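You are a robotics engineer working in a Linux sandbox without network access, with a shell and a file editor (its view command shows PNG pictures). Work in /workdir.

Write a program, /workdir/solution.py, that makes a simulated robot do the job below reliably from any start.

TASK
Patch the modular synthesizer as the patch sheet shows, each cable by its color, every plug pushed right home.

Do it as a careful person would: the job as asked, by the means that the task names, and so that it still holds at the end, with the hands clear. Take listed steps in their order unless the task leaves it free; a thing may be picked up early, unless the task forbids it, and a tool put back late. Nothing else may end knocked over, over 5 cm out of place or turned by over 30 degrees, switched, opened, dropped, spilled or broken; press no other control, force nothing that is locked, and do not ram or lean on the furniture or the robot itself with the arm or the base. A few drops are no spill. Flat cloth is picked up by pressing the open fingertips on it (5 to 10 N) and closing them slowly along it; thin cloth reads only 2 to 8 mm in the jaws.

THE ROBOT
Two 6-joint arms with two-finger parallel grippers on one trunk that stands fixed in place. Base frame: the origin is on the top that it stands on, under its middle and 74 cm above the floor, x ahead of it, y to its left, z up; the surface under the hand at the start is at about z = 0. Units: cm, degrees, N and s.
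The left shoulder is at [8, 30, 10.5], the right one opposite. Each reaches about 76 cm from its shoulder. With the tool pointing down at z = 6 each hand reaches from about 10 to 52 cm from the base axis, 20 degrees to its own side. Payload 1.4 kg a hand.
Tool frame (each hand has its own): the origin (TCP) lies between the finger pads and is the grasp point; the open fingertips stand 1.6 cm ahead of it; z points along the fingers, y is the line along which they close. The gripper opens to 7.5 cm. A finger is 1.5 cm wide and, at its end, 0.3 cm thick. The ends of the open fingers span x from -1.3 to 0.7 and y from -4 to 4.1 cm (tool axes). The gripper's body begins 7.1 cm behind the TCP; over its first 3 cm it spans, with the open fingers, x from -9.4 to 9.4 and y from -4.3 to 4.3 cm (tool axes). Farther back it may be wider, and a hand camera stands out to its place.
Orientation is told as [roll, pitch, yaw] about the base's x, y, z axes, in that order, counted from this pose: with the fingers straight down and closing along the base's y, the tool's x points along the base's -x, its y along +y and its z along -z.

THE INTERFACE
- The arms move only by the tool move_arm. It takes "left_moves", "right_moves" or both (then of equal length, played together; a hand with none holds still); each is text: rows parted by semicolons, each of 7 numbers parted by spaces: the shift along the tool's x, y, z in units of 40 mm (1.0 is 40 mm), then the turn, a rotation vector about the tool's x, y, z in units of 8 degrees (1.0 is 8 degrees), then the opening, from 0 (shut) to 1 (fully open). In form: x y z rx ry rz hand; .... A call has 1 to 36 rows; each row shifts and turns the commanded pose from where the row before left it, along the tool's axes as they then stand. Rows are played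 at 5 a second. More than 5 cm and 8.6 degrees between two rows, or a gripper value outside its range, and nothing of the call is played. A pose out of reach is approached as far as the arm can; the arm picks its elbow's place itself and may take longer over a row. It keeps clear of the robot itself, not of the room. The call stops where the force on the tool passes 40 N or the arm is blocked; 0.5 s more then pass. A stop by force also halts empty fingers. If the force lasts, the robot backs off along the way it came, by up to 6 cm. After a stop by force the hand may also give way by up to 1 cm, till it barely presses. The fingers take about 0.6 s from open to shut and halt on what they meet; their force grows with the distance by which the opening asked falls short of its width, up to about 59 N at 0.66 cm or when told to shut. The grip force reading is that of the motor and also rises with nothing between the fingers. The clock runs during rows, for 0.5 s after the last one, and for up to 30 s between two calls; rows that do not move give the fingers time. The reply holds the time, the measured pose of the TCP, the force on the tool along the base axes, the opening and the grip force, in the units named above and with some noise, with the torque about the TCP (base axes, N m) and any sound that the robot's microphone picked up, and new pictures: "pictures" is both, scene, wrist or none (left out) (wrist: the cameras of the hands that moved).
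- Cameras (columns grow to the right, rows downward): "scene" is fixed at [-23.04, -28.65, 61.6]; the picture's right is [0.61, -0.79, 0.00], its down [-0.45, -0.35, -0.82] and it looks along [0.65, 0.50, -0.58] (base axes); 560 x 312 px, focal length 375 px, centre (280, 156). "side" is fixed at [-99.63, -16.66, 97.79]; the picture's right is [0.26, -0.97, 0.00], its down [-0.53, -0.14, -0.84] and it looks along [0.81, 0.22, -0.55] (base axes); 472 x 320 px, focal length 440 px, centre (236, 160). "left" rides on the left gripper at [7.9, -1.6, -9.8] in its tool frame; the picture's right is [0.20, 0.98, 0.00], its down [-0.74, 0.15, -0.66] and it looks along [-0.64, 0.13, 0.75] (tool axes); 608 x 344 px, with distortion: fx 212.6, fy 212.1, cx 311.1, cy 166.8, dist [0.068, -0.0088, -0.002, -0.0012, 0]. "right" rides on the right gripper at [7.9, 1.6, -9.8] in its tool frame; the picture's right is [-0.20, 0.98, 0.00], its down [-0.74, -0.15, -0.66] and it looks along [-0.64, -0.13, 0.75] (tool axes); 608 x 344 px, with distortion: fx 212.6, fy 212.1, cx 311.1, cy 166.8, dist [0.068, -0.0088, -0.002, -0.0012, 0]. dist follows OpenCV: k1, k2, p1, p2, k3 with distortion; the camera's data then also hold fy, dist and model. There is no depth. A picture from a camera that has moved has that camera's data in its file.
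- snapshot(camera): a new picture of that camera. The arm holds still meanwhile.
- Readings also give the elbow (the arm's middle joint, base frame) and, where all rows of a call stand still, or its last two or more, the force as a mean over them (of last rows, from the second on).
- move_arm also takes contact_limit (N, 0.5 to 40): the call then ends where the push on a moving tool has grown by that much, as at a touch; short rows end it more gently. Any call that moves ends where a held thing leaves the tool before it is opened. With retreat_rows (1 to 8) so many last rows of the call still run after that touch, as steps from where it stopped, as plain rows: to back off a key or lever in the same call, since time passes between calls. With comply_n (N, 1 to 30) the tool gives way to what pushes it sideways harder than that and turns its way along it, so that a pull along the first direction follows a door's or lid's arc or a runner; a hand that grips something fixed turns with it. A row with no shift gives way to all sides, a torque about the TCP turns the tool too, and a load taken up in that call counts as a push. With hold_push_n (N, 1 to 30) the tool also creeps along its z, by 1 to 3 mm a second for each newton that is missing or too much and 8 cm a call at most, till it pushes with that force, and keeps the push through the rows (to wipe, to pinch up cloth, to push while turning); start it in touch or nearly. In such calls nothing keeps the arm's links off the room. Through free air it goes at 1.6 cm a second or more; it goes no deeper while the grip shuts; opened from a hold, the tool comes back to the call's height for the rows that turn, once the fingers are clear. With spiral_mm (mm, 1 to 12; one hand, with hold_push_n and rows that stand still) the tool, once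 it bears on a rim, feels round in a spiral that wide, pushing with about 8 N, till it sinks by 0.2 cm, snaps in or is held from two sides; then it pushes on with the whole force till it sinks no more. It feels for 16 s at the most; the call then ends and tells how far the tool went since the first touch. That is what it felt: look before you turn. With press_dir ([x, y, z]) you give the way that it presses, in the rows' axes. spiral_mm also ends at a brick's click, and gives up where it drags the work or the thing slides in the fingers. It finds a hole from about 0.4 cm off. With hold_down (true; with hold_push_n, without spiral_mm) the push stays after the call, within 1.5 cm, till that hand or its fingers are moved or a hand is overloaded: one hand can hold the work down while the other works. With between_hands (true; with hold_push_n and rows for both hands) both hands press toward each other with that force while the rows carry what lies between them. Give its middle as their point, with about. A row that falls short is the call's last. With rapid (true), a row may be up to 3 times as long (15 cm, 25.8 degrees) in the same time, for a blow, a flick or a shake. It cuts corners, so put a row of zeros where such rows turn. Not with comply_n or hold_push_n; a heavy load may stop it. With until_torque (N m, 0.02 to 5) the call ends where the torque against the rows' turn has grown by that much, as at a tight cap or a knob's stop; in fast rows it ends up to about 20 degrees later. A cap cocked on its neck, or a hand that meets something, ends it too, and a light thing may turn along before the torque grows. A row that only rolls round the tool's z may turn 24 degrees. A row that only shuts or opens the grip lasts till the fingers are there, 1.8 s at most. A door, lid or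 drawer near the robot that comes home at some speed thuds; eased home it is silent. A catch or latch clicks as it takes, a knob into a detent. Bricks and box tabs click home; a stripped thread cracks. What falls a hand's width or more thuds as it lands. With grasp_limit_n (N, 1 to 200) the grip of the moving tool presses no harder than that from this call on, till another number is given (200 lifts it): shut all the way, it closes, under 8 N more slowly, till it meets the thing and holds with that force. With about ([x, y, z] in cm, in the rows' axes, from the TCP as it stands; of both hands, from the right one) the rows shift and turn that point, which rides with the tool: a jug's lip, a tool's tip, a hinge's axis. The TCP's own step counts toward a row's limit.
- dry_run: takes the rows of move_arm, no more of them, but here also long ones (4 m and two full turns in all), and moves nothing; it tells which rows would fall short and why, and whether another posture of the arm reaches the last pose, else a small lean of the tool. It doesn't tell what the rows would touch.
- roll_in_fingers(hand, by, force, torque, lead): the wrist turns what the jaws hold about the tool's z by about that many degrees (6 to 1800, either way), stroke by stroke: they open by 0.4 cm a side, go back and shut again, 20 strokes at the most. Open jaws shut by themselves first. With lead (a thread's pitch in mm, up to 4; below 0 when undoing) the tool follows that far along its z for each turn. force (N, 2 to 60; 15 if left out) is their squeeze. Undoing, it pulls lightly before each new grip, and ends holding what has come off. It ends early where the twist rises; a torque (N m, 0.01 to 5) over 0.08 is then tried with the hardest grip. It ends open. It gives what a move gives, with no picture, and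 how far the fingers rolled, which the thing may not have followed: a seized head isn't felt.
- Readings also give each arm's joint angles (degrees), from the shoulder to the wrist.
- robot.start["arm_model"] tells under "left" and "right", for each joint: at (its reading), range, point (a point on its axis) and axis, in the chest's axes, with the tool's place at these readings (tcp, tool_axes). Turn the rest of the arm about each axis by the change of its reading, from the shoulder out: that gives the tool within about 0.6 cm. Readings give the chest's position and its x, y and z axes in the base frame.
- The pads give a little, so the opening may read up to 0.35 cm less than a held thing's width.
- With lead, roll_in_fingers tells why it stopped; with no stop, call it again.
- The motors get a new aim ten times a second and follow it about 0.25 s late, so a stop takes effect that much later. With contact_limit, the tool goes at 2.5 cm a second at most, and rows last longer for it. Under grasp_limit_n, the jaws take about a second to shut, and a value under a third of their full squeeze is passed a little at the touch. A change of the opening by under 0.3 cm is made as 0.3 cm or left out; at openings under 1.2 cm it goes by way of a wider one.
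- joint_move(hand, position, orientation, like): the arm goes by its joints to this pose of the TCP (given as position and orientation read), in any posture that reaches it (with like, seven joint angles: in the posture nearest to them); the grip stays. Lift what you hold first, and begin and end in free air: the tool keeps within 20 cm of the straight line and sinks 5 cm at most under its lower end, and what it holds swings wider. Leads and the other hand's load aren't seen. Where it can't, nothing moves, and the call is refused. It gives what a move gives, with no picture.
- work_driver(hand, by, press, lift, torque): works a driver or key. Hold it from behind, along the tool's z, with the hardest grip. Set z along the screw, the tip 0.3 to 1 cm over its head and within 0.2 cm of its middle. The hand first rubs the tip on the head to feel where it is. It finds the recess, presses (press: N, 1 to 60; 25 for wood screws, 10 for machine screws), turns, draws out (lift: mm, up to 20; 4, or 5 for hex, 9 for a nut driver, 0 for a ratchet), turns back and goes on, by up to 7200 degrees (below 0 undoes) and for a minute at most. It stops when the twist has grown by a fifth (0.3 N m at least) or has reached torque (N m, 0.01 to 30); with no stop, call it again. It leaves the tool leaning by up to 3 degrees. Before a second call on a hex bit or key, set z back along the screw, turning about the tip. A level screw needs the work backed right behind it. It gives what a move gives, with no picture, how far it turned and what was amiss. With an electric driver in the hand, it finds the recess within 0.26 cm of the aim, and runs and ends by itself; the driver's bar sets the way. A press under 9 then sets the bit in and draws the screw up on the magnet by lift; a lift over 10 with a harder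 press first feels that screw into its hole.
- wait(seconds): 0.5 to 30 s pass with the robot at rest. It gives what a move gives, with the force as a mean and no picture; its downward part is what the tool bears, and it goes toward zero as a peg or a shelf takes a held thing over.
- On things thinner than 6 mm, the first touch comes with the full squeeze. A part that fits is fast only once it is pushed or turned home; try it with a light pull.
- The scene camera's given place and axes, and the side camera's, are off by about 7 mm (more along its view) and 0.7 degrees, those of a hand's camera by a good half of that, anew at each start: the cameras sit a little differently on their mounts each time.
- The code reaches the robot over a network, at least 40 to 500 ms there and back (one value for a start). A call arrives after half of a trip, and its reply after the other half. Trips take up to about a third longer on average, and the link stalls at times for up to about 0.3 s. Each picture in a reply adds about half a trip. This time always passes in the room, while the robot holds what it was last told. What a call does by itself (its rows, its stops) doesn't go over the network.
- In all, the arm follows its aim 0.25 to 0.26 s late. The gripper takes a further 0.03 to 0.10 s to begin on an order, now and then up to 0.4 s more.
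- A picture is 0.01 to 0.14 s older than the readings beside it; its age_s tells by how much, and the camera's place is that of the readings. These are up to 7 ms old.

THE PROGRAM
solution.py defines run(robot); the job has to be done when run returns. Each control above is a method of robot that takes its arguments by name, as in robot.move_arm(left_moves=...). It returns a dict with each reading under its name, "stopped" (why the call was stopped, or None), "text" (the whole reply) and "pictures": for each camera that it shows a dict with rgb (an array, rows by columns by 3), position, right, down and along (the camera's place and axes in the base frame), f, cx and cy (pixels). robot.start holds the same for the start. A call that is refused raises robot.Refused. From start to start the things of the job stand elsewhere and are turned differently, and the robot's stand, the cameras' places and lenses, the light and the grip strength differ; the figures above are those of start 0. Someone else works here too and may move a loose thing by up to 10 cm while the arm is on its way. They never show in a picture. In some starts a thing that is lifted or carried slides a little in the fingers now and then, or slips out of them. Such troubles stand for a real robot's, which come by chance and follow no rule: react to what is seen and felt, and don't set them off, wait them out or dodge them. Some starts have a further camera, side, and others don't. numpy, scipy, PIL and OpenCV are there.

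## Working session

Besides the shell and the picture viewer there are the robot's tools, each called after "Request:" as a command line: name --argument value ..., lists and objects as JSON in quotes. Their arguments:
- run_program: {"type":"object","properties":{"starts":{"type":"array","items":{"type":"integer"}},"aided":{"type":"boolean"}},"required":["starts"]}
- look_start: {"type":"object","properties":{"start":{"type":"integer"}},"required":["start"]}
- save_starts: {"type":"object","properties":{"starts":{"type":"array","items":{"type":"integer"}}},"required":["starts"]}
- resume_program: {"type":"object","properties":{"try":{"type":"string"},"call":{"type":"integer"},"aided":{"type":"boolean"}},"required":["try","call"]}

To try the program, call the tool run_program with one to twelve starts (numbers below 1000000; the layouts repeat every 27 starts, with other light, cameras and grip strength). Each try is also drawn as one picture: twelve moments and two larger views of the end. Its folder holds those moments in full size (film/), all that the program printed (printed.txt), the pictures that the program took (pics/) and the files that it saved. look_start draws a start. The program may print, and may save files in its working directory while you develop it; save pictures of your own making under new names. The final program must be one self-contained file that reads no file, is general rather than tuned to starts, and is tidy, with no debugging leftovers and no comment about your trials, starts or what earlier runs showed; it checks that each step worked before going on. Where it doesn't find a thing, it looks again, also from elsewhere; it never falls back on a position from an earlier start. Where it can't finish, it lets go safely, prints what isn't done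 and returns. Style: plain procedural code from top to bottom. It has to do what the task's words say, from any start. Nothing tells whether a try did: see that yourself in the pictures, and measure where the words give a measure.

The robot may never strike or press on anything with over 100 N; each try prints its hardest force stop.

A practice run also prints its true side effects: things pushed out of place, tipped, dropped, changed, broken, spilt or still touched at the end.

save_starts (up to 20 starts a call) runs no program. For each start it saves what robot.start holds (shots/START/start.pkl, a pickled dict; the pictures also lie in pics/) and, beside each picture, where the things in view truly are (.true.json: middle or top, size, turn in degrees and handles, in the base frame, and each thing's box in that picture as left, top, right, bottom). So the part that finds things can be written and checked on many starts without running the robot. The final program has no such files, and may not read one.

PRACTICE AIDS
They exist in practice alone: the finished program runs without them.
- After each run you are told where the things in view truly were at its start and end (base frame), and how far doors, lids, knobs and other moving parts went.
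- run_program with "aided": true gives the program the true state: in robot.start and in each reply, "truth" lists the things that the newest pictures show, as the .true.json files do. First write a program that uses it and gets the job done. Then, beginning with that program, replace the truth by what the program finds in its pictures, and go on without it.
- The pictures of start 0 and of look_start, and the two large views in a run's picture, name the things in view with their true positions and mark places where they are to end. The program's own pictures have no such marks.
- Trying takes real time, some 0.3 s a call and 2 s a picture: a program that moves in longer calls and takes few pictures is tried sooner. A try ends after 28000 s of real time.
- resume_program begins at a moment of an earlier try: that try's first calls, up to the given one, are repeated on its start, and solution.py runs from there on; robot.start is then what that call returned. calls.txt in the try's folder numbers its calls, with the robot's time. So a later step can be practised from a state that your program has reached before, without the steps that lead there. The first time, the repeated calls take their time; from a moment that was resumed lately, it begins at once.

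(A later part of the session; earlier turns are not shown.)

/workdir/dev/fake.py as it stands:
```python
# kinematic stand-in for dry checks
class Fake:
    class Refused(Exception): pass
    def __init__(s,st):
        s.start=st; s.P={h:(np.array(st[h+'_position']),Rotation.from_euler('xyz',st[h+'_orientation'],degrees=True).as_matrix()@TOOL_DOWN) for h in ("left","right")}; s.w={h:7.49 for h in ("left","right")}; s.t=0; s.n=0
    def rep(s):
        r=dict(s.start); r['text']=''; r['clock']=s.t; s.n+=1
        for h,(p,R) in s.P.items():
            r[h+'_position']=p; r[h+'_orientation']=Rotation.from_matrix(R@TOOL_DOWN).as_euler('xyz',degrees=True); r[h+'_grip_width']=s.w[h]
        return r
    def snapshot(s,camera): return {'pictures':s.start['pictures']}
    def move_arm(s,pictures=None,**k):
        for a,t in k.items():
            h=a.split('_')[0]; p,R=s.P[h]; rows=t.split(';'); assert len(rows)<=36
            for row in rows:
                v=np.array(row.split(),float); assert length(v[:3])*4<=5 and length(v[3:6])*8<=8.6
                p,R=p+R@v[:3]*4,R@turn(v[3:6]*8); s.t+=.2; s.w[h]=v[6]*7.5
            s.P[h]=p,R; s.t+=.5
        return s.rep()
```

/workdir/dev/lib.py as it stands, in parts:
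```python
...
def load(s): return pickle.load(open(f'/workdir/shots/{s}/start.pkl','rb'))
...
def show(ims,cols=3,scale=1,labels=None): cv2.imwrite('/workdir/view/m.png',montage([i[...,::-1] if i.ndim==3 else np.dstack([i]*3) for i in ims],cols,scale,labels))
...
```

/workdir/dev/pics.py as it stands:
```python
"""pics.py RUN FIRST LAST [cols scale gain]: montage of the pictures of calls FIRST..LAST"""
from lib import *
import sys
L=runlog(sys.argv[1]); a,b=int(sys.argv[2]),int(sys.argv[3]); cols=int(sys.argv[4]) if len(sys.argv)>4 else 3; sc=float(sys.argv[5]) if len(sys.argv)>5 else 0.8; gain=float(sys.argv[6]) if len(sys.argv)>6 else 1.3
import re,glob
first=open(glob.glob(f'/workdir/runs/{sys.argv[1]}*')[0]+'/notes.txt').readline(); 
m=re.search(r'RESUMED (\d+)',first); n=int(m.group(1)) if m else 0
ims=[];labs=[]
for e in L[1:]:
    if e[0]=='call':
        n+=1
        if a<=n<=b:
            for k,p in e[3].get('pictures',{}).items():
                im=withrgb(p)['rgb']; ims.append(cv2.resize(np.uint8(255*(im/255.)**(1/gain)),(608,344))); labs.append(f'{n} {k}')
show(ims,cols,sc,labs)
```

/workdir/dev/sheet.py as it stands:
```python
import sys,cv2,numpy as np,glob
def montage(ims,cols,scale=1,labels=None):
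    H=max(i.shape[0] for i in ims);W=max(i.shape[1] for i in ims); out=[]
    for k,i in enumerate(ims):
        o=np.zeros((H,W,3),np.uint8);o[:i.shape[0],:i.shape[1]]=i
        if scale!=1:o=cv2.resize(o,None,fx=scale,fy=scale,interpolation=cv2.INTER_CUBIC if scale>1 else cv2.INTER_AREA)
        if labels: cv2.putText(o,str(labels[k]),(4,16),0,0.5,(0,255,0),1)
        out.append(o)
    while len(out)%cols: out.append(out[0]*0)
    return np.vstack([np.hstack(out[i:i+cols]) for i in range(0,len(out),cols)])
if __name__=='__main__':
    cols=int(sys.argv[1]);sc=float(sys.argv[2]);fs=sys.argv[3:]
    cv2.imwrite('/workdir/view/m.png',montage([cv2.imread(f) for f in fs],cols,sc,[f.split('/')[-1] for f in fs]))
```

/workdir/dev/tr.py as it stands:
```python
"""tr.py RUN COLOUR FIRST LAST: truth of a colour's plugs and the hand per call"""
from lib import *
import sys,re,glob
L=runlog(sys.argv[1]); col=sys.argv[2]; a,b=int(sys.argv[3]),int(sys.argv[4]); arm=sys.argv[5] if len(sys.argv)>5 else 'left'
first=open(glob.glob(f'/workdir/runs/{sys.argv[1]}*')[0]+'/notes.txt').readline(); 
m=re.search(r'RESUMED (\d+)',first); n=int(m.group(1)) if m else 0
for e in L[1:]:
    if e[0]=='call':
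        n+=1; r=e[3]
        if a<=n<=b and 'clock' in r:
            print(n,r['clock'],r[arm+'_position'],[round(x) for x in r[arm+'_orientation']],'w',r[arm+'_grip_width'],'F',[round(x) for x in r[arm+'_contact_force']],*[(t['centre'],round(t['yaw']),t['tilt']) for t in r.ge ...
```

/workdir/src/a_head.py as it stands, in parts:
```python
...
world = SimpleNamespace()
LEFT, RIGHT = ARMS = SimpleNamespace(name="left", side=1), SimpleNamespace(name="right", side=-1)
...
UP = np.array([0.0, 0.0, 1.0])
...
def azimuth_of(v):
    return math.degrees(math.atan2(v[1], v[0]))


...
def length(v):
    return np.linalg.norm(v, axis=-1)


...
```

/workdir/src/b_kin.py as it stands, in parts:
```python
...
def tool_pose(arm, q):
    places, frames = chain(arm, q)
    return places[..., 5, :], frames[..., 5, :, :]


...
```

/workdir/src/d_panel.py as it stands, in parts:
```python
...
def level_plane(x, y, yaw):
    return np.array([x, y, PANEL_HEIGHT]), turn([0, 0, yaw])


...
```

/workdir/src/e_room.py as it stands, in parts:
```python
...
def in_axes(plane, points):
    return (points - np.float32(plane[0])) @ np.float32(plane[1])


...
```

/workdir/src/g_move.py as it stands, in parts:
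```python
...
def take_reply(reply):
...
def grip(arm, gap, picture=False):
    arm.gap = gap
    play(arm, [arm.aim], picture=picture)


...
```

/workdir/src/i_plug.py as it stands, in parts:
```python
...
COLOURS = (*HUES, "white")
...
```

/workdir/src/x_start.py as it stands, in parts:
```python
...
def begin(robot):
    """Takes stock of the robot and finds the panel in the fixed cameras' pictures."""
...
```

View /workdir/view/m.png

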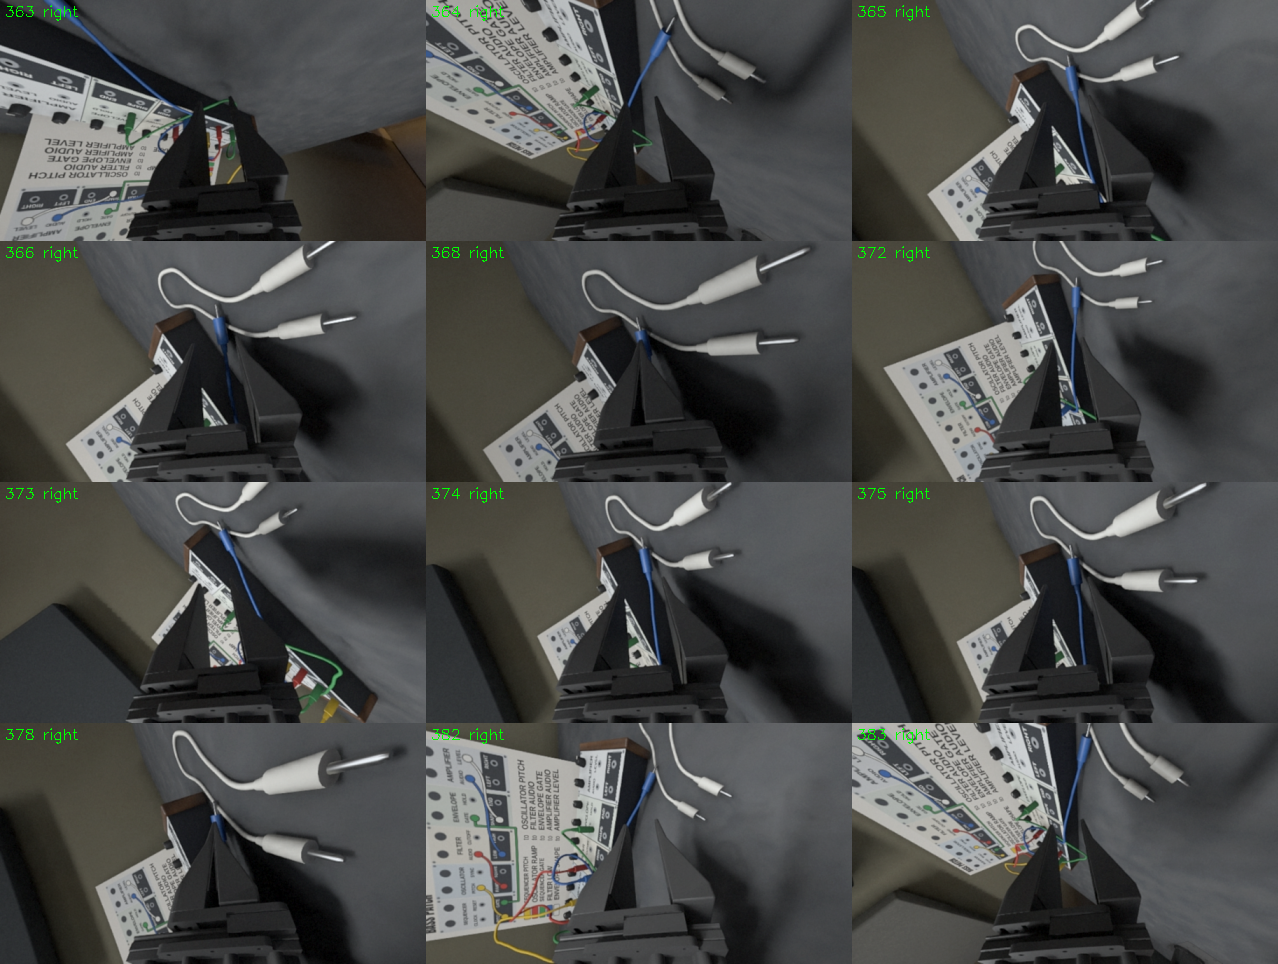

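```bash
cd /workdir
cat > dev/t28.py <<'E'
exec(open('/workdir/dev/lib.py').read())
import re
for d in sorted(sum((glob.glob(f'/workdir/runs/{x}*') for x in sys.argv[1:]),[])):
    L=pickle.load(open(d+'/log.pkl','rb')); calls=[e for e in L if e[0]=='call']
    S=[t for c in calls for t in (c[3].get('truth') or []) if 'synth' in t['name']][0]; plane=level_plane(*S['centre'][:2],S['yaw'])
    txt=open(d+'/notes.txt').read(); done=set()
    for l in txt.split('\n'):
        m=re.match(r'\[(\d+) t\d+\] +locate \[(\w+)\] (.*)',l)
        if not m or m[2] in done: continue
        T=[(ast,float(y),float(t)) for ast,y,t in re.findall(r'\(\[([^\]]*)\], (\S+), (\S+)\)',m[3])]
        T=[(np.array(eval(a)),y,t) for a,y,t in T]
        A=[t for t in T if abs(t[0][2]-6.2)<0.15 and t[2]<6]; B=[t for t in T if not(abs(t[0][2]-6.2)<0.15 and t[2]<6)]
        if len(B)==1:
            done.add(m[2]); b=in_axes(plane,B[0][0]); a=in_axes(plane,A[0][0]) if A else np.full(3,np.nan)
            est=re.search(r'\[\[\[([^\]]*)\]',m[3]); e=np.array(est[1].split(),float) if est else None
            print(d[-2:],m[1],m[2][0],f'A u{a[0]:.0f}  B du{b[0]-a[0]:.0f} v{b[1]:.1f} z{B[0][0][2]} tilt{B[0][2]:.0f}', '' if e is None else f'tipdir {azimuth_of(e[3:]@plane[1]):.0f} {e[5]:.2f} err {e[:3]-B[0][0]}')
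    last={}
    for n,c in enumerate(calls):
        r=c[3]
        if 'clock' not in r: continue
        for col in COLOURS:
            P=[np.array(t['centre']) for t in r.get('truth',[]) if t['name']==col+' plug']
            if len(P)==2:
                far=min(length(p-np.array(r[a+'_position'])) for p in P for a in('left','right'))
                if col in last and max(p[2] for p in P+last[col][0])<0.9 and min(length(P[0]-x) for x in last[col][0])>2 and min(length(P[1]-x) for x in last[col][0])>2 and far>10 and last[col][1]>10 and n-last[col][2]<6: print('   JUMP',d[-2:],n+1,col,last[col][0],P)
                last[col]=P,far,n
E
cd dev; python3 t28.py 030 031 | cut -c1-150
```

```text
t5 54 y A u-17  B du1 v-26.6 z0.7 tilt87 tipdir -75 0.00 err [-0.31  0.36 -0.1 ]
t5 150 r A u-9  B du-17 v-15.1 z0.9 tilt74 tipdir -144 -0.22 err [-0.23  0.29  0.06]
t5 294 g A u-13  B du-7 v-24.2 z0.7 tilt84 tipdir -85 -0.05 err [-0.29  0.02  0.37]
t5 475 b A u-2  B du-2 v-20.8 z0.9 tilt71 tipdir -75 -0.23 err [-0.04  0.38  0.25]
t5 622 w A u6  B du0 v-12.7 z1.4 tilt59 tipdir -78 -0.49 err [-0.19  0.33  0.47]
13 57 y A u-17  B du-5 v-14.1 z0.9 tilt77 tipdir -96 -0.24 err [-0.48  0.46  0.02]
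13 150 r A u-9  B du-23 v-17.3 z0.6 tilt90 tipdir -151 0.00 err [-0.49  0.34  0.  ]
13 223 g A u-13  B du-7 v-16.7 z0.6 tilt90 tipdir -91 0.00 err [-0.6   0.57  0.  ]
13 646 b A u-2  B du9 v-14.7 z1.0 tilt69 tipdir -100 -0.37 err [-0.64  0.37  0.2 ]
13 762 w A u6  B du5 v-12.3 z1.4 tilt60 tipdir -119 -0.51 err [-0.72  0.35  0.54]
t2 62 y A u-17  B du-4 v-14.3 z0.6 tilt90 tipdir -129 -0.11 err [ 1.24 -0.01  0.15]
t2 314 r A u-9  B du-19 v-0.8 z0.7 tilt87 tipdir 108 -0.08 err [ 1.26 -0.27  0.01]
t2 596 b A u-2  B du20 v-16.7 z1.2 tilt69 tipdir -52 -0.36 err [1.23 0.12 0.15]
   JUMP t2 447 green [array([ 25.9,  32.2, -72. ]), array([ 26.2,  62.8, -73.1])] [array([ 25.4,  38.7, -73.4]), array([ 25.7,  51.2, -73. ])]
t3 402 g A u-13  B du-21 v-12.0 z0.6 tilt90 
t3 505 b A u-2  B du18 v-21.5 z0.9 tilt72 tipdir -68 -0.32 err [-0.52  0.35  0.31]
t3 675 y A u-17  B du-7 v-10.7 z0.6 tilt90 tipdir -122 0.00 err [-0.04  0.64  0.  ]
t4 57 y A u-17  B du-3 v-9.4 z0.7 tilt88 tipdir -90 -0.20 err [0.66 0.19 0.17]
t4 511 r A u-9  B du-10 v-13.7 z1.4 tilt59 tipdir -81 -0.64 err [0.72 0.21 0.24]
t4 671 g A u-13  B du-11 v-15.4 z0.6 tilt90 tipdir -119 0.05 err [0.66 0.15 0.07]
t4 779 b A u-2  B du9 v-13.2 z1.3 tilt63 tipdir -50 -0.47 err [0.84 0.24 0.14]
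t6 63 y A u-17  B du-8 v-13.5 z0.9 tilt77 tipdir -114 -0.21 err [ 0.24 -0.15 -0.02]
t6 219 r A u-10  B du-17 v-13.6 z0.7 tilt83 tipdir -124 -0.13 err [ 0.66 -0.62  0.07]
t6 504 b A u-1  B du2 v-22.1 z0.7 tilt86 tipdir -53 -0.10 err [0.01 0.4  0.03]
t6 657 w A u6  B du4 v-12.5 z1.0 tilt69 tipdir -34 -0.34 err [0.08 0.19 0.11]
t8 69 y A u-17  B du3 v-15.5 z1.1 tilt68 tipdir -116 -0.37 err [-0.22  0.51  0.04]
t8 187 r A u-9  B du-24 v-5.1 z1.0 tilt90 tipdir 175 0.00 err [-0.42  0.44 -0.4 ]
t8 268 g A u-13  B du-14 v-24.4 z0.6 tilt90 tipdir -133 0.00 err [-0.21  0.37  0.  ]
t8 364 b A u-2  B du17 v-10.5 z1.0 tilt77 tipdir -21 -0.29 err [-0.04  0.7   0.15]
t8 475 w A u6  B du5 v-8.3 z2.0 tilt39 tipdir -86 -0.77 err [-0.28  0.41  0.31]
```

```bash
cd /workdir/dev; python3 tr.py 031_start13 green 545 566 right | cut -c1-150 | awk '{$2="";print}' | sed 's/(\[34.5, -12.1, 6.2\][^)]*)//' ; grep -E "^\[(54[5-9]|55[0-9]|56[0-4]) " ../runs/031_start13/notes.txt | grep -E "set_down|take|fit_held" | sed -E 's/ +/ /g' | cut -c1-190; python3 tr.py 031_start4 red 530 543 left | cut -c1-150 | awk '{$2="";print}';grep -E "^\[(51[5-9]|5[23][0-9]) " ../runs/031_start4/notes.txt | grep -E "set_down|take" | sed -E 's/ +/ /g' | cut -c1-190
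```

```text
545  [49.25, -22.75, 9.5] [6, -61, 4] w 0.99 F [-4, -1, 5]  ([50.9, -22.6, 7.4], 93, 18)
546  [49.31, -22.84, 9.63] [6, -61, 4] w 0.99 F [-1, 0, 2]  ([50.9, -22.6, 7.4], 93, 18)
547  [49.1, -23.84, 10.0] [4, -63, 5] w 0.99 F [0, 1, -1]  ([50.8, -23.5, 7.7], 94, 16)
548  [49.24, -23.78, 10.59] [5, -64, 5] w 0.99 F [0, 0, -2]  ([50.9, -23.4, 8.4], 94, 15)
549  [49.17, -23.79, 10.48] [5, -64, 5] w 0.99 F [-1, 0, 0]  ([50.9, -23.4, 8.3], 94, 15)
550  [49.21, -23.97, 9.36] [5, -62, 5] w 0.99 F [-3, -1, 7]  ([51.0, -23.8, 7.5], 93, 17)
551  [49.34, -24.08, 9.65] [5, -63, 5] w 0.99 F [-1, 0, 0]  ([51.0, -23.8, 7.5], 93, 17)
552  [49.12, -23.79, 10.28] [5, -63, 5] w 0.99 F [0, -1, -1]  ([50.8, -23.7, 8.1], 94, 17)
553  [49.32, -23.76, 10.53] [5, -64, 5] w 0.99 F [0, 0, 0]  ([51.0, -23.5, 8.3], 94, 16)
554  [49.44, -23.56, 10.52] [6, -64, 5] w 0.99 F [-1, 0, -1]  ([51.1, -23.2, 8.3], 95, 16)
555  [49.44, -23.57, 10.54] [6, -64, 5] w 0.99 F [-1, 0, -1]  ([51.1, -23.2, 8.3], 95, 16)
556  [49.44, -23.66, 9.13] [6, -62, 4] w 0.99 F [-3, 0, 6]  ([51.3, -23.4, 7.2], 96, 18)
557  [49.59, -23.75, 9.43] [7, -63, 4] w 0.99 F [-1, 1, -1]  ([51.3, -23.4, 7.2], 96, 18)
558  [49.31, -23.74, 8.85] [7, -62, 4] w 0.95 F [-4, 0, 13]  ([51.3, -23.4, 7.2], 96, 18)
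559  [49.33, -23.78, 8.77] [7, -61, 4] w 0.95 F [-3, 0, 13]  ([51.3, -23.4, 7.2], 96, 19)
560  [49.59, -23.67, 9.35] [7, -62, 4] w 0.95 F [-1, 0, 1]  ([51.3, -23.4, 7.2], 96, 19)
561  [49.59, -23.7, 9.35] [7, -62, 4] w 2.55 F [0, 0, 0]  ([51.0, -23.0, 7.4], 119, 16)
562  [50.12, -23.56, 8.92] [-1, -27, 9] w 2.55 F [-1, 0, 0]  ([51.7, -23.1, 5.8], -160, 79)
563  [50.02, -23.4, 8.89] [0, -27, 9] w 2.55 F [0, 0, 0]  ([51.7, -23.1, 5.8], -160, 79)
564  [50.02, -23.41, 8.89] [0, -27, 9] w 0.0 F [-1, -1, -1]  ([51.7, -23.1, 5.8], -160, 79)
565  [50.04, -23.5, 8.89] [0, -27, 9] w 0.0 F [-1, 1, 0]  ([51.7, -23.1, 5.8], -160, 79)
566  [50.04, -23.49, 8.9] [0, -27, 9] w 2.58 F [0, 0, 0]  ([51.7, -23.1, 5.8], -160, 79)
[546 t1297] set_down [right [ 49.64 -22.19 5. ] 11.16] -> [ 49.79 -22.31 5.09] rel [0.14 0.85 0.09] [([50.9, -22.6, 7.4], 93.0, 18)]
[551 t1310] set_down [right [ 49.69 -23.2 5.09] 11.16] -> [ 50.11 -23.57 5.09] rel [ 0.2 -0.44 0.09] [([51.0, -23.8, 7.5], 93.0, 17)]
[557 t1324] set_down [right [ 49.97 -23.14 5.09] 11.16] -> [ 50.16 -23.17 4.89] rel [ 0.33 -0.08 -0.11] [([51.3, -23.4, 7.2], 96.0, 18)]
530  [40.17, 11.12, 8.15] [0, -58, -28] w 1.04 F [1, 0, 0] ([40.2, 10.5, 8.2], -117, 11) ([43.5, 18.3, 6.2], -113, 0)
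531  [40.31, 11.13, 7.15] [-1, -57, -28] w 1.04 F [1, 0, 5] ([40.4, 10.4, 7.4], -117, 12) ([43.5, 18.3, 6.2], -113, 0)
532  [40.38, 11.03, 7.3] [-1, -57, -28] w 1.04 F [0, 0, -2] ([40.4, 10.4, 7.4], -117, 12) ([43.5, 18.3, 6.2], -113, 0)
533  [40.39, 10.95, 8.32] [-1, -58, -28] w 1.04 F [-1, 1, 0] ([40.4, 10.4, 8.4], -117, 11) ([43.5, 18.3, 6.2], -113, 0)
534  [40.4, 11.03, 7.02] [-1, -57, -28] w 1.04 F [0, 0, 7] ([40.5, 10.4, 7.2], -117, 13) ([43.5, 18.3, 6.2], -113, 0)
535  [40.47, 10.98, 7.16] [-1, -57, -28] w 1.04 F [-1, 1, 0] ([40.5, 10.4, 7.2], -117, 13) ([43.5, 18.3, 6.2], -113, 0)
536  [40.34, 11.18, 6.75] [-1, -56, -28] w 1.04 F [-3, 2, 13] ([40.5, 10.4, 7.1], -116, 13) ([43.5, 18.3, 6.2], -113, 0)
537  [40.31, 11.19, 6.55] [0, -56, -28] w 1.04 F [-4, 2, 13] ([40.5, 10.4, 7.1], -116, 13) ([43.5, 18.3, 6.2], -113, 0)
538  [40.49, 10.96, 7.07] [-1, -57, -28] w 1.04 F [-3, 2, 2] ([40.5, 10.4, 7.1], -116, 14) ([43.5, 18.3, 6.2], -113, 0)
539  [40.5, 10.97, 7.08] [-1, -57, -28] w 2.64 F [0, 0, 0] ([40.3, 10.7, 7.2], -116, 7) ([43.5, 18.3, 6.2], -113, 0)
540  [39.67, 11.4, 8.21] [0, -22, -29] w 2.64 F [-1, 1, -1] ([41.7, 10.4, 6.0], -50, 69) ([43.6, 18.3, 6.2], -113, 0)
541  [39.68, 11.47, 7.94] [-1, -21, -29] w 2.64 F [0, 1, -1] ([41.7, 10.4, 6.0], -50, 69) ([43.6, 18.3, 6.2], -113, 0)
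542  [39.7, 11.49, 7.95] [-1, -21, -29] w 0.0 F [-1, 1, -1] ([41.7, 10.4, 6.0], -50, 69) ([43.6, 18.3, 6.2], -113, 0)
543  [39.7, 11.48, 7.95] [-1, -21, -29] w 0.0 F [-1, 0, 0] ([41.7, 10.4, 6.0], -50, 69) ([43.6, 18.3, 6.2], -113, 0)
[516 t1329] take [<left s61 t16 c1.4 [46.62 32.31 1.64 -0.56 0.53 -0.64]> red] -> None [0.34 0.07 0.92 0.88 0.01 0.48] 1.04
[520 t1339] set_down [left [41.16 11.79 5. ] -27.58] -> [41.31 11.77 5. ] rel [ 0.14 1.05 -0. ] [([40.7, 11.4, 7.5], -117.0, 12)]
[524 t1351] set_down [left [40.64 10.94 5. ] -27.58] -> [41.07 10.94 4.99] rel [ 0.32 0.2 -0.01] [([40.3, 10.7, 7.5], -116.0, 11)]
[528 t1364] set_down [left [40.39 11.06 5. ] -27.58] -> [40.86 11.19 4.99] rel [ 0.02 0.33 -0.01] [([40.1, 10.9, 7.5], -116.0, 11)]
[532 t1376] set_down [left [40.89 10.81 5. ] -27.58] -> [41.11 10.72 4.84] rel [ 0.45 0.03 -0.16] [([40.4, 10.4, 7.4], -117.0, 12)]
[535 t1387] set_down [left [41.1 10.69 5. ] -27.58] -> [41.18 10.67 4.71] rel [ 0.54 0.02 -0.29] [([40.5, 10.4, 7.2], -117.0, 13)]
```

```bash
cd /workdir
cd dev; python3 tr.py 031_start6 yellow 63 72 left | cut -c1-150 | awk '{$2="";print}'; grep -E "^\[(6[3-9]) " ../runs/031_start6/notes.txt | grep -E "take|refit|STOP" | sed -E 's/ +/ /g' | cut -c1-230; python3 tr.py 031_start6 green 299 304 left | cut -c1-150; python3 pics.py 031_start6 63 72 3 0.7
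```

```text
63  [21.04, 25.89, 17.95] [-1, -12, -16] w 7.5 F [0, 0, 0] ([19.4, -10.2, 0.9], -78, 77) ([31.7, -9.2, 6.2], -61, 2)
64  [21.04, 25.89, 17.95] [-1, -12, -16] w 7.5 F [0, 0, 0] ([19.4, -10.2, 0.9], -78, 77) ([31.7, -9.2, 6.2], -61, 2)
65  [20.11, -5.69, 5.73] [-36, 14, 4] w 3.02 F [-2, 1, 0] ([19.4, -10.2, 0.9], -78, 77) ([31.7, -9.2, 6.2], -61, 2)
66  [20.56, -7.69, 4.27] [-36, 14, 3] w 3.02 F [-1, 2, 1] ([19.4, -10.2, 0.9], -78, 77) ([31.7, -9.2, 6.2], -61, 2)
67  [20.5, -8.86, 2.64] [-37, 14, 4] w 3.02 F [0, 1, 0] ([19.4, -10.2, 0.9], -78, 76) ([31.7, -9.2, 6.2], -61, 1)
68  [20.53, -8.84, 2.55] [-36, 14, 4] w 3.02 F [-2, 4, 7] ([19.4, -10.2, 0.9], -78, 76) ([31.7, -9.2, 6.2], -61, 1)
69  [20.62, -8.96, 2.47] [-37, 14, 4] w 1.41 F [0, 0, 0] ([19.7, -10.7, 0.8], -73, 77) ([31.7, -9.2, 6.2], -61, 1)
70  [20.66, -8.95, 2.48] [-37, 14, 4] w 1.41 F [0, 1, 0] ([19.7, -10.7, 0.8], -73, 77) ([31.7, -9.2, 6.2], -61, 1)
71  [20.61, -8.98, 2.48] [-37, 14, 4] w 1.09 F [0, 0, 0] ([19.7, -10.8, 0.9], -73, 76) ([31.7, -9.2, 6.2], -61, 1)
72  [20.58, -9.01, 2.5] [-37, 14, 4] w 2.59 F [-1, 2, 2] ([19.8, -10.8, 0.8], -73, 77) ([31.7, -9.2, 6.2], -61, 1)
[63 t188] refit_plug [view+ yellow [ 19.64 -10.35 0.96 -0.9 -0.37 -0.23] [ 0.07 0.48 -0.88]] -> [[ 19.76 -10.28 1.01 -0.91 -0.35 -0.23] 1.11]
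[63 t188] refit_plug [view- yellow [ 19.64 -10.35 0.96 -0.9 -0.37 -0.23] [-0.34 0.76 -0.55]] -> [[ 19.59 -10.37 0.96 -0.91 -0.35 -0.21] 0.97]
[65 t199] refit_plug [view+ yellow [ 19.64 -10.35 0.88 -0.91 -0.37 -0.21] [0. 0. 1.]] -> [[ 19.75 -10.37 0.88 -0.91 -0.35 -0.21] 1.07]
[66 t201] refit_plug [view+ yellow [ 19.75 -10.37 0.88 -0.91 -0.35 -0.21] [0. 0. 1.]] -> [[ 19.78 -10.39 0.88 -0.91 -0.37 -0.21] 1.05]
[69 t205] STOP stopped in row 1 (left hand): the force on the tool passed its limit at 40 N (the readings are from after the stop); the commanded pose is now the measured one []
[69 t206] take [<left s61 t39 c7.5 [ 19.64 -10.35 0.88 -0.91 -0.37 -0.21]> yellow] RAISED the fingers did not close on the plug's body
299 861.6 [26.67, 10.82, 2.52] [-5, 36, 66] w 3.0 F [-2, 1, 2] ([23.1, 13.5, 0.9], -105, 103) ([26.3, 9.5, 0.7], -21, 87)
300 862.8 [26.61, 10.74, 2.45] [-4, 37, 66] w 2.98 F [-1, 2, 6] ([23.0, 13.4, 0.9], -107, 104) ([26.2, 9.5, 0.7], -20, 87)
301 864.3 [26.44, 10.62, 2.38] [-3, 38, 67] w 1.11 F [-3, 1, 5] ([23.7, 12.7, 0.9], -100, 104) ([25.7, 9.4, 0.7], -22, 88)
302 867.0 [26.59, 11.46, 6.27] [-3, 38, 67] w 1.11 F [0, -1, 0] ([23.6, 12.9, 0.6], -81, 90) ([25.9, 10.2, 4.5], -22, 88)
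303 871.3 [29.45, -14.48, 10.26] [-6, -40, -25] w 1.09 F [-1, 4, -2] ([22.6, 11.4, 1.1], -173, 67) ([29.9, -16.0, 9.0], -104, 10)
304 872.2 [29.69, -14.64, 10.42] [-6, -41, -25] w 1.09 F [1, -1, -1] ([22.9, 11.3, 1.0], -172, 69) ([30.0, -16.2, 9.2], -104, 10)
```

View /workdir/view/m.png

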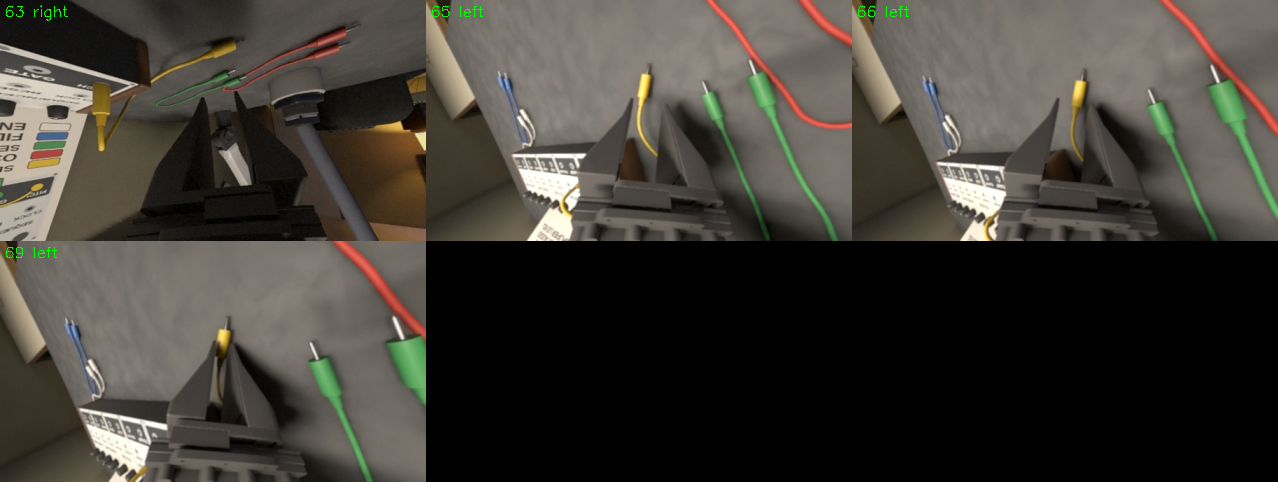

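```bash
cd /workdir/dev; cat > t29.py <<'E'
exec(open('/workdir/dev/lib.py').read())
ims=[];lab=[];out=[]
for s in range(27):
    st=load(s); begin(Fake(st)); b=[in_axes(world.room,a.base)[:2].round().astype(int).tolist() for a in ARMS]
    out.append(f"{s}: yaw{world.state[2]:.0f} wall{LEFT.wall:.0f},{RIGHT.wall:.0f} base{b[0]}{b[1]}".replace(', ',','))
    if 'side' in st['pictures'] and len(ims)<9 and s in (0,1,2,3,4,6,7,9,10,11,12,13,14,16,20,22,25): ims.append(st['pictures']['side']['rgb']); lab.append(str(s))
print(' | '.join(out)); show(ims,3,0.9,lab)
E
python3 t29.py
```

```text
0: yaw-135 wall21,24 base[12,-39][55,3] | 1: yaw-39 wall26,21 base[-56,5][-18,-41] | 2: yaw-84 wall21,21 base[-54,-27][6,-34] | 3: yaw-42 wall27,21 base[-60,7][-20,-37] | 4: yaw-141 wall21,29 base[13,-37][51,10] | 5: yaw-90 wall21,21 base[-27,-44][33,-44] | 6: yaw-45 wall26,21 base[-63,5][-21,-38] | 7: yaw-90 wall21,21 base[-32,-44][28,-44] | 8: yaw-99 wall21,21 base[-35,-46][24,-37] | 9: yaw-45 wall23,21 base[-61,2][-19,-41] | 10: yaw-90 wall21,21 base[-57,-40][3,-40] | 11: yaw-135 wall21,24 base[10,-40][52,2] | 12: yaw-48 wall23,21 base[-56,-2][-11,-42] | 13: yaw-45 wall28,21 base[-63,7][-21,-36] | 14: yaw-42 wall25,21 base[-64,5][-24,-39] | 15: yaw-48 wall21,21 base[-62,-2][-18,-42] | 16: yaw-45 wall26,21 base[-61,5][-19,-38] | 17: yaw-51 wall21,21 base[-57,-6][-10,-44] | 18: yaw-90 wall21,21 base[-36,-42][23,-42] | 19: yaw-48 wall22,21 base[-57,-3][-13,-43] | 20: yaw-87 wall21,21 base[-59,-40][0,-44] | 21: yaw-87 wall21,21 base[-27,-42][32,-45] | 22: yaw-45 wall23,21 base[-54,2][-12,-41] | 23: yaw-135 wall21,23 base[11,-40][53,2] | 24: yaw-132 wall21,26 base[10,-36][54,4] | 25: yaw-90 wall21,21 base[-60,-39][0,-39] | 26: yaw-45 wall24,21 base[-57,0][-15,-42]
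```

View /workdir/view/m.png

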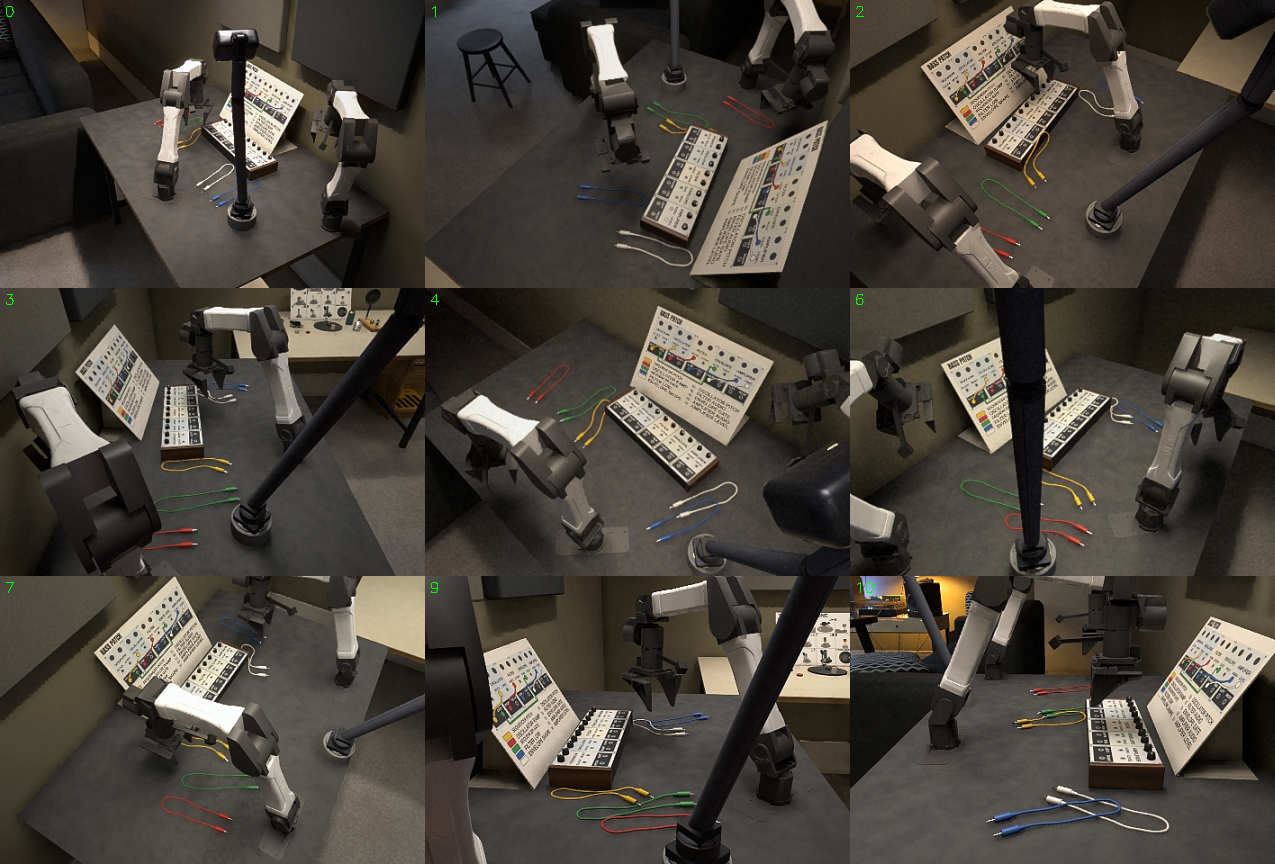

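```bash
cd /workdir/dev; python3 - <<'E'
exec(open('/workdir/dev/lib.py').read())
for s,col,arm,ns in [(6,'blue','right',[459,460,461,463,470,477,479,481]),(6,'red','right',[250,251,252,253,256,271]),(8,'green','right',[288,289,290,291,295,309]),(8,'white','right',[447,448,449,450,455,468]),(8,'red','left',[159,160,161,162,165]),(3,'blue','right',[477,478,479,480,485,498]),(13,'blue','right',[665,666,667,671,687])]:
    L=pickle.load(open(f'/workdir/runs/031_start{s}/log.pkl','rb')); calls=[e for e in L if e[0]=='call']; begin(Fake(L[0][1])); a=LEFT if arm=='left' else RIGHT; o=[]
    for n in ns:
        r=calls[n-1][3]
        if 'clock' not in r: continue
        take_reply(dict(r,pictures={})); p,R=tool_pose(a,a.q); t=min((t for t in r['truth'] if t['name']==col+' plug'),key=lambda t:length(np.array(t['centre'])-p))
        az=azimuth_of(np.cross(R[:,1],UP)); d=np.radians(t['yaw']-90-az)
        o.append(f"{n} w{a.width:.1f} z{t['centre'][2]} al{t['tilt']*np.cos(d):.0f} sd{t['tilt']*np.sin(d):.0f} hs{np.degrees(R[2,1]):.0f}")
    print(s,col,' | '.join(o))
E
```

```text
6 blue 459 w2.6 z7.0 al-8 sd-0 hs2 | 460 w2.6 z7.0 al-8 sd-0 hs2 | 461 w1.1 z7.0 al-7 sd-0 hs1 | 463 w1.1 z7.0 al-7 sd-0 hs1 | 470 w2.6 z6.9 al-7 sd-0 hs2 | 477 w2.6 z7.0 al-4 sd1 hs1 | 479 w1.1 z7.0 al-4 sd1 hs1 | 481 w1.1 z6.7 al-4 sd1 hs2
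6 red 250 w2.6 z7.2 al3 sd-3 hs6 | 251 w2.6 z7.2 al4 sd-3 hs2 | 252 w2.6 z7.2 al4 sd-3 hs2 | 253 w1.1 z7.2 al4 sd-3 hs2 | 256 w1.1 z6.8 al4 sd-3 hs2 | 271 w1.1 z6.8 al1 sd-2 hs2
8 green 288 w2.6 z6.8 al5 sd0 hs-0 | 289 w2.6 z6.8 al5 sd0 hs-1 | 290 w2.6 z6.8 al5 sd0 hs-1 | 291 w1.1 z6.8 al5 sd-0 hs-1 | 295 w1.1 z6.8 al5 sd-0 hs-1 | 309 w1.1 z6.7 al2 sd0 hs-0
8 white 447 w2.6 z6.8 al-5 sd1 hs-1 | 448 w2.6 z6.8 al-5 sd1 hs-1 | 449 w2.6 z6.8 al-5 sd1 hs-2 | 450 w1.1 z6.8 al-4 sd0 hs-1 | 455 w1.1 z6.8 al-5 sd0 hs-1 | 468 w1.1 z6.8 al-0 sd-0 hs-1
8 red 159 w2.6 z6.9 al-6 sd1 hs-3 | 160 w2.6 z6.9 al-6 sd0 hs-3 | 161 w2.6 z6.9 al-6 sd1 hs-3 | 162 w1.1 z6.9 al-4 sd1 hs-3 | 165 w1.1 z6.7 al-5 sd1 hs-3
3 blue 477 w2.6 z7.0 al-4 sd-1 hs1 | 478 w2.6 z7.0 al-4 sd-1 hs1 | 479 w2.6 z7.0 al-4 sd-1 hs1 | 480 w1.1 z7.0 al-3 sd-1 hs1 | 485 w1.1 z6.6 al-4 sd-1 hs0 | 498 w1.1 z6.6 al-1 sd-0 hs1
13 blue 665 w2.6 z6.8 al2 sd1 hs-0 | 666 w2.6 z6.8 al2 sd2 hs-0 | 667 w1.1 z6.8 al2 sd2 hs-0 | 671 w1.1 z6.4 al2 sd2 hs-0 | 687 w1.1 z6.4 al1 sd0 hs-1
```

```bash
cd /workdir
cd dev; python3 - <<'E'
exec(open('/workdir/dev/lib.py').read())
for d in sorted(glob.glob('/workdir/runs/03[01]*')):
    L=pickle.load(open(d+'/log.pkl','rb')); calls=[e for e in L if e[0]=='call']; T0=L[0][1]['truth']; T0=T0['things'] if isinstance(T0,dict) else T0; o=[]
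    for col in COLOURS:
        P0=[np.array(t['centre']) for t in T0 if t['name']==col+' plug']
        for n,c in enumerate(calls):
            r=c[3]; P=[np.array(t['centre']) for t in r.get('truth',[]) if t['name']==col+' plug']
            if P and P0 and max(min(length(p-x) for x in P0) for p in P)>1.5:
                o.append(f"{col[0]}@{n+1} d{min(length(p-np.array(r[a+'_position'])) for p in P for a in('left','right')):.0f} by{max(min(length(p-x) for x in P0) for p in P):.0f} z{max(p[2] for p in P):.0f}"); break
    print(d[-7:],' | '.join(o))
E
```

```text
_start5 r@106 d1 by4 z4 | y@29 d1 by4 z4 | g@61 d22 by3 z1 | b@440 d1 by3 z4 | w@536 d1 by4 z4
start13 r@120 d1 by4 z4 | y@19 d1 by4 z4 | g@121 d15 by18 z1 | b@596 d2 by5 z6 | w@707 d1 by4 z5
_start2 r@201 d3 by4 z4 | y@22 d2 by4 z4 | g@322 d14 by33 z2 | b@572 d2 by4 z4
_start3 r@123 d24 by2 z1 | y@26 d3 by4 z4 | g@303 d2 by4 z4 | b@459 d2 by3 z4 | w@461 d25 by2 z1
_start4 r@477 d1 by2 z2 | y@18 d1 by4 z4 | g@627 d2 by3 z4 | b@758 d2 by4 z4 | w@815 d2 by4 z4
_start6 r@177 d2 by4 z4 | y@26 d1 by3 z4 | g@178 d24 by3 z1 | b@419 d1 by4 z4 | w@570 d1 by3 z4
_start8 r@116 d1 by4 z4 | y@33 d1 by4 z4 | g@45 d7 by3 z4 | b@341 d1 by3 z4 | w@376 d6 by2 z1
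```

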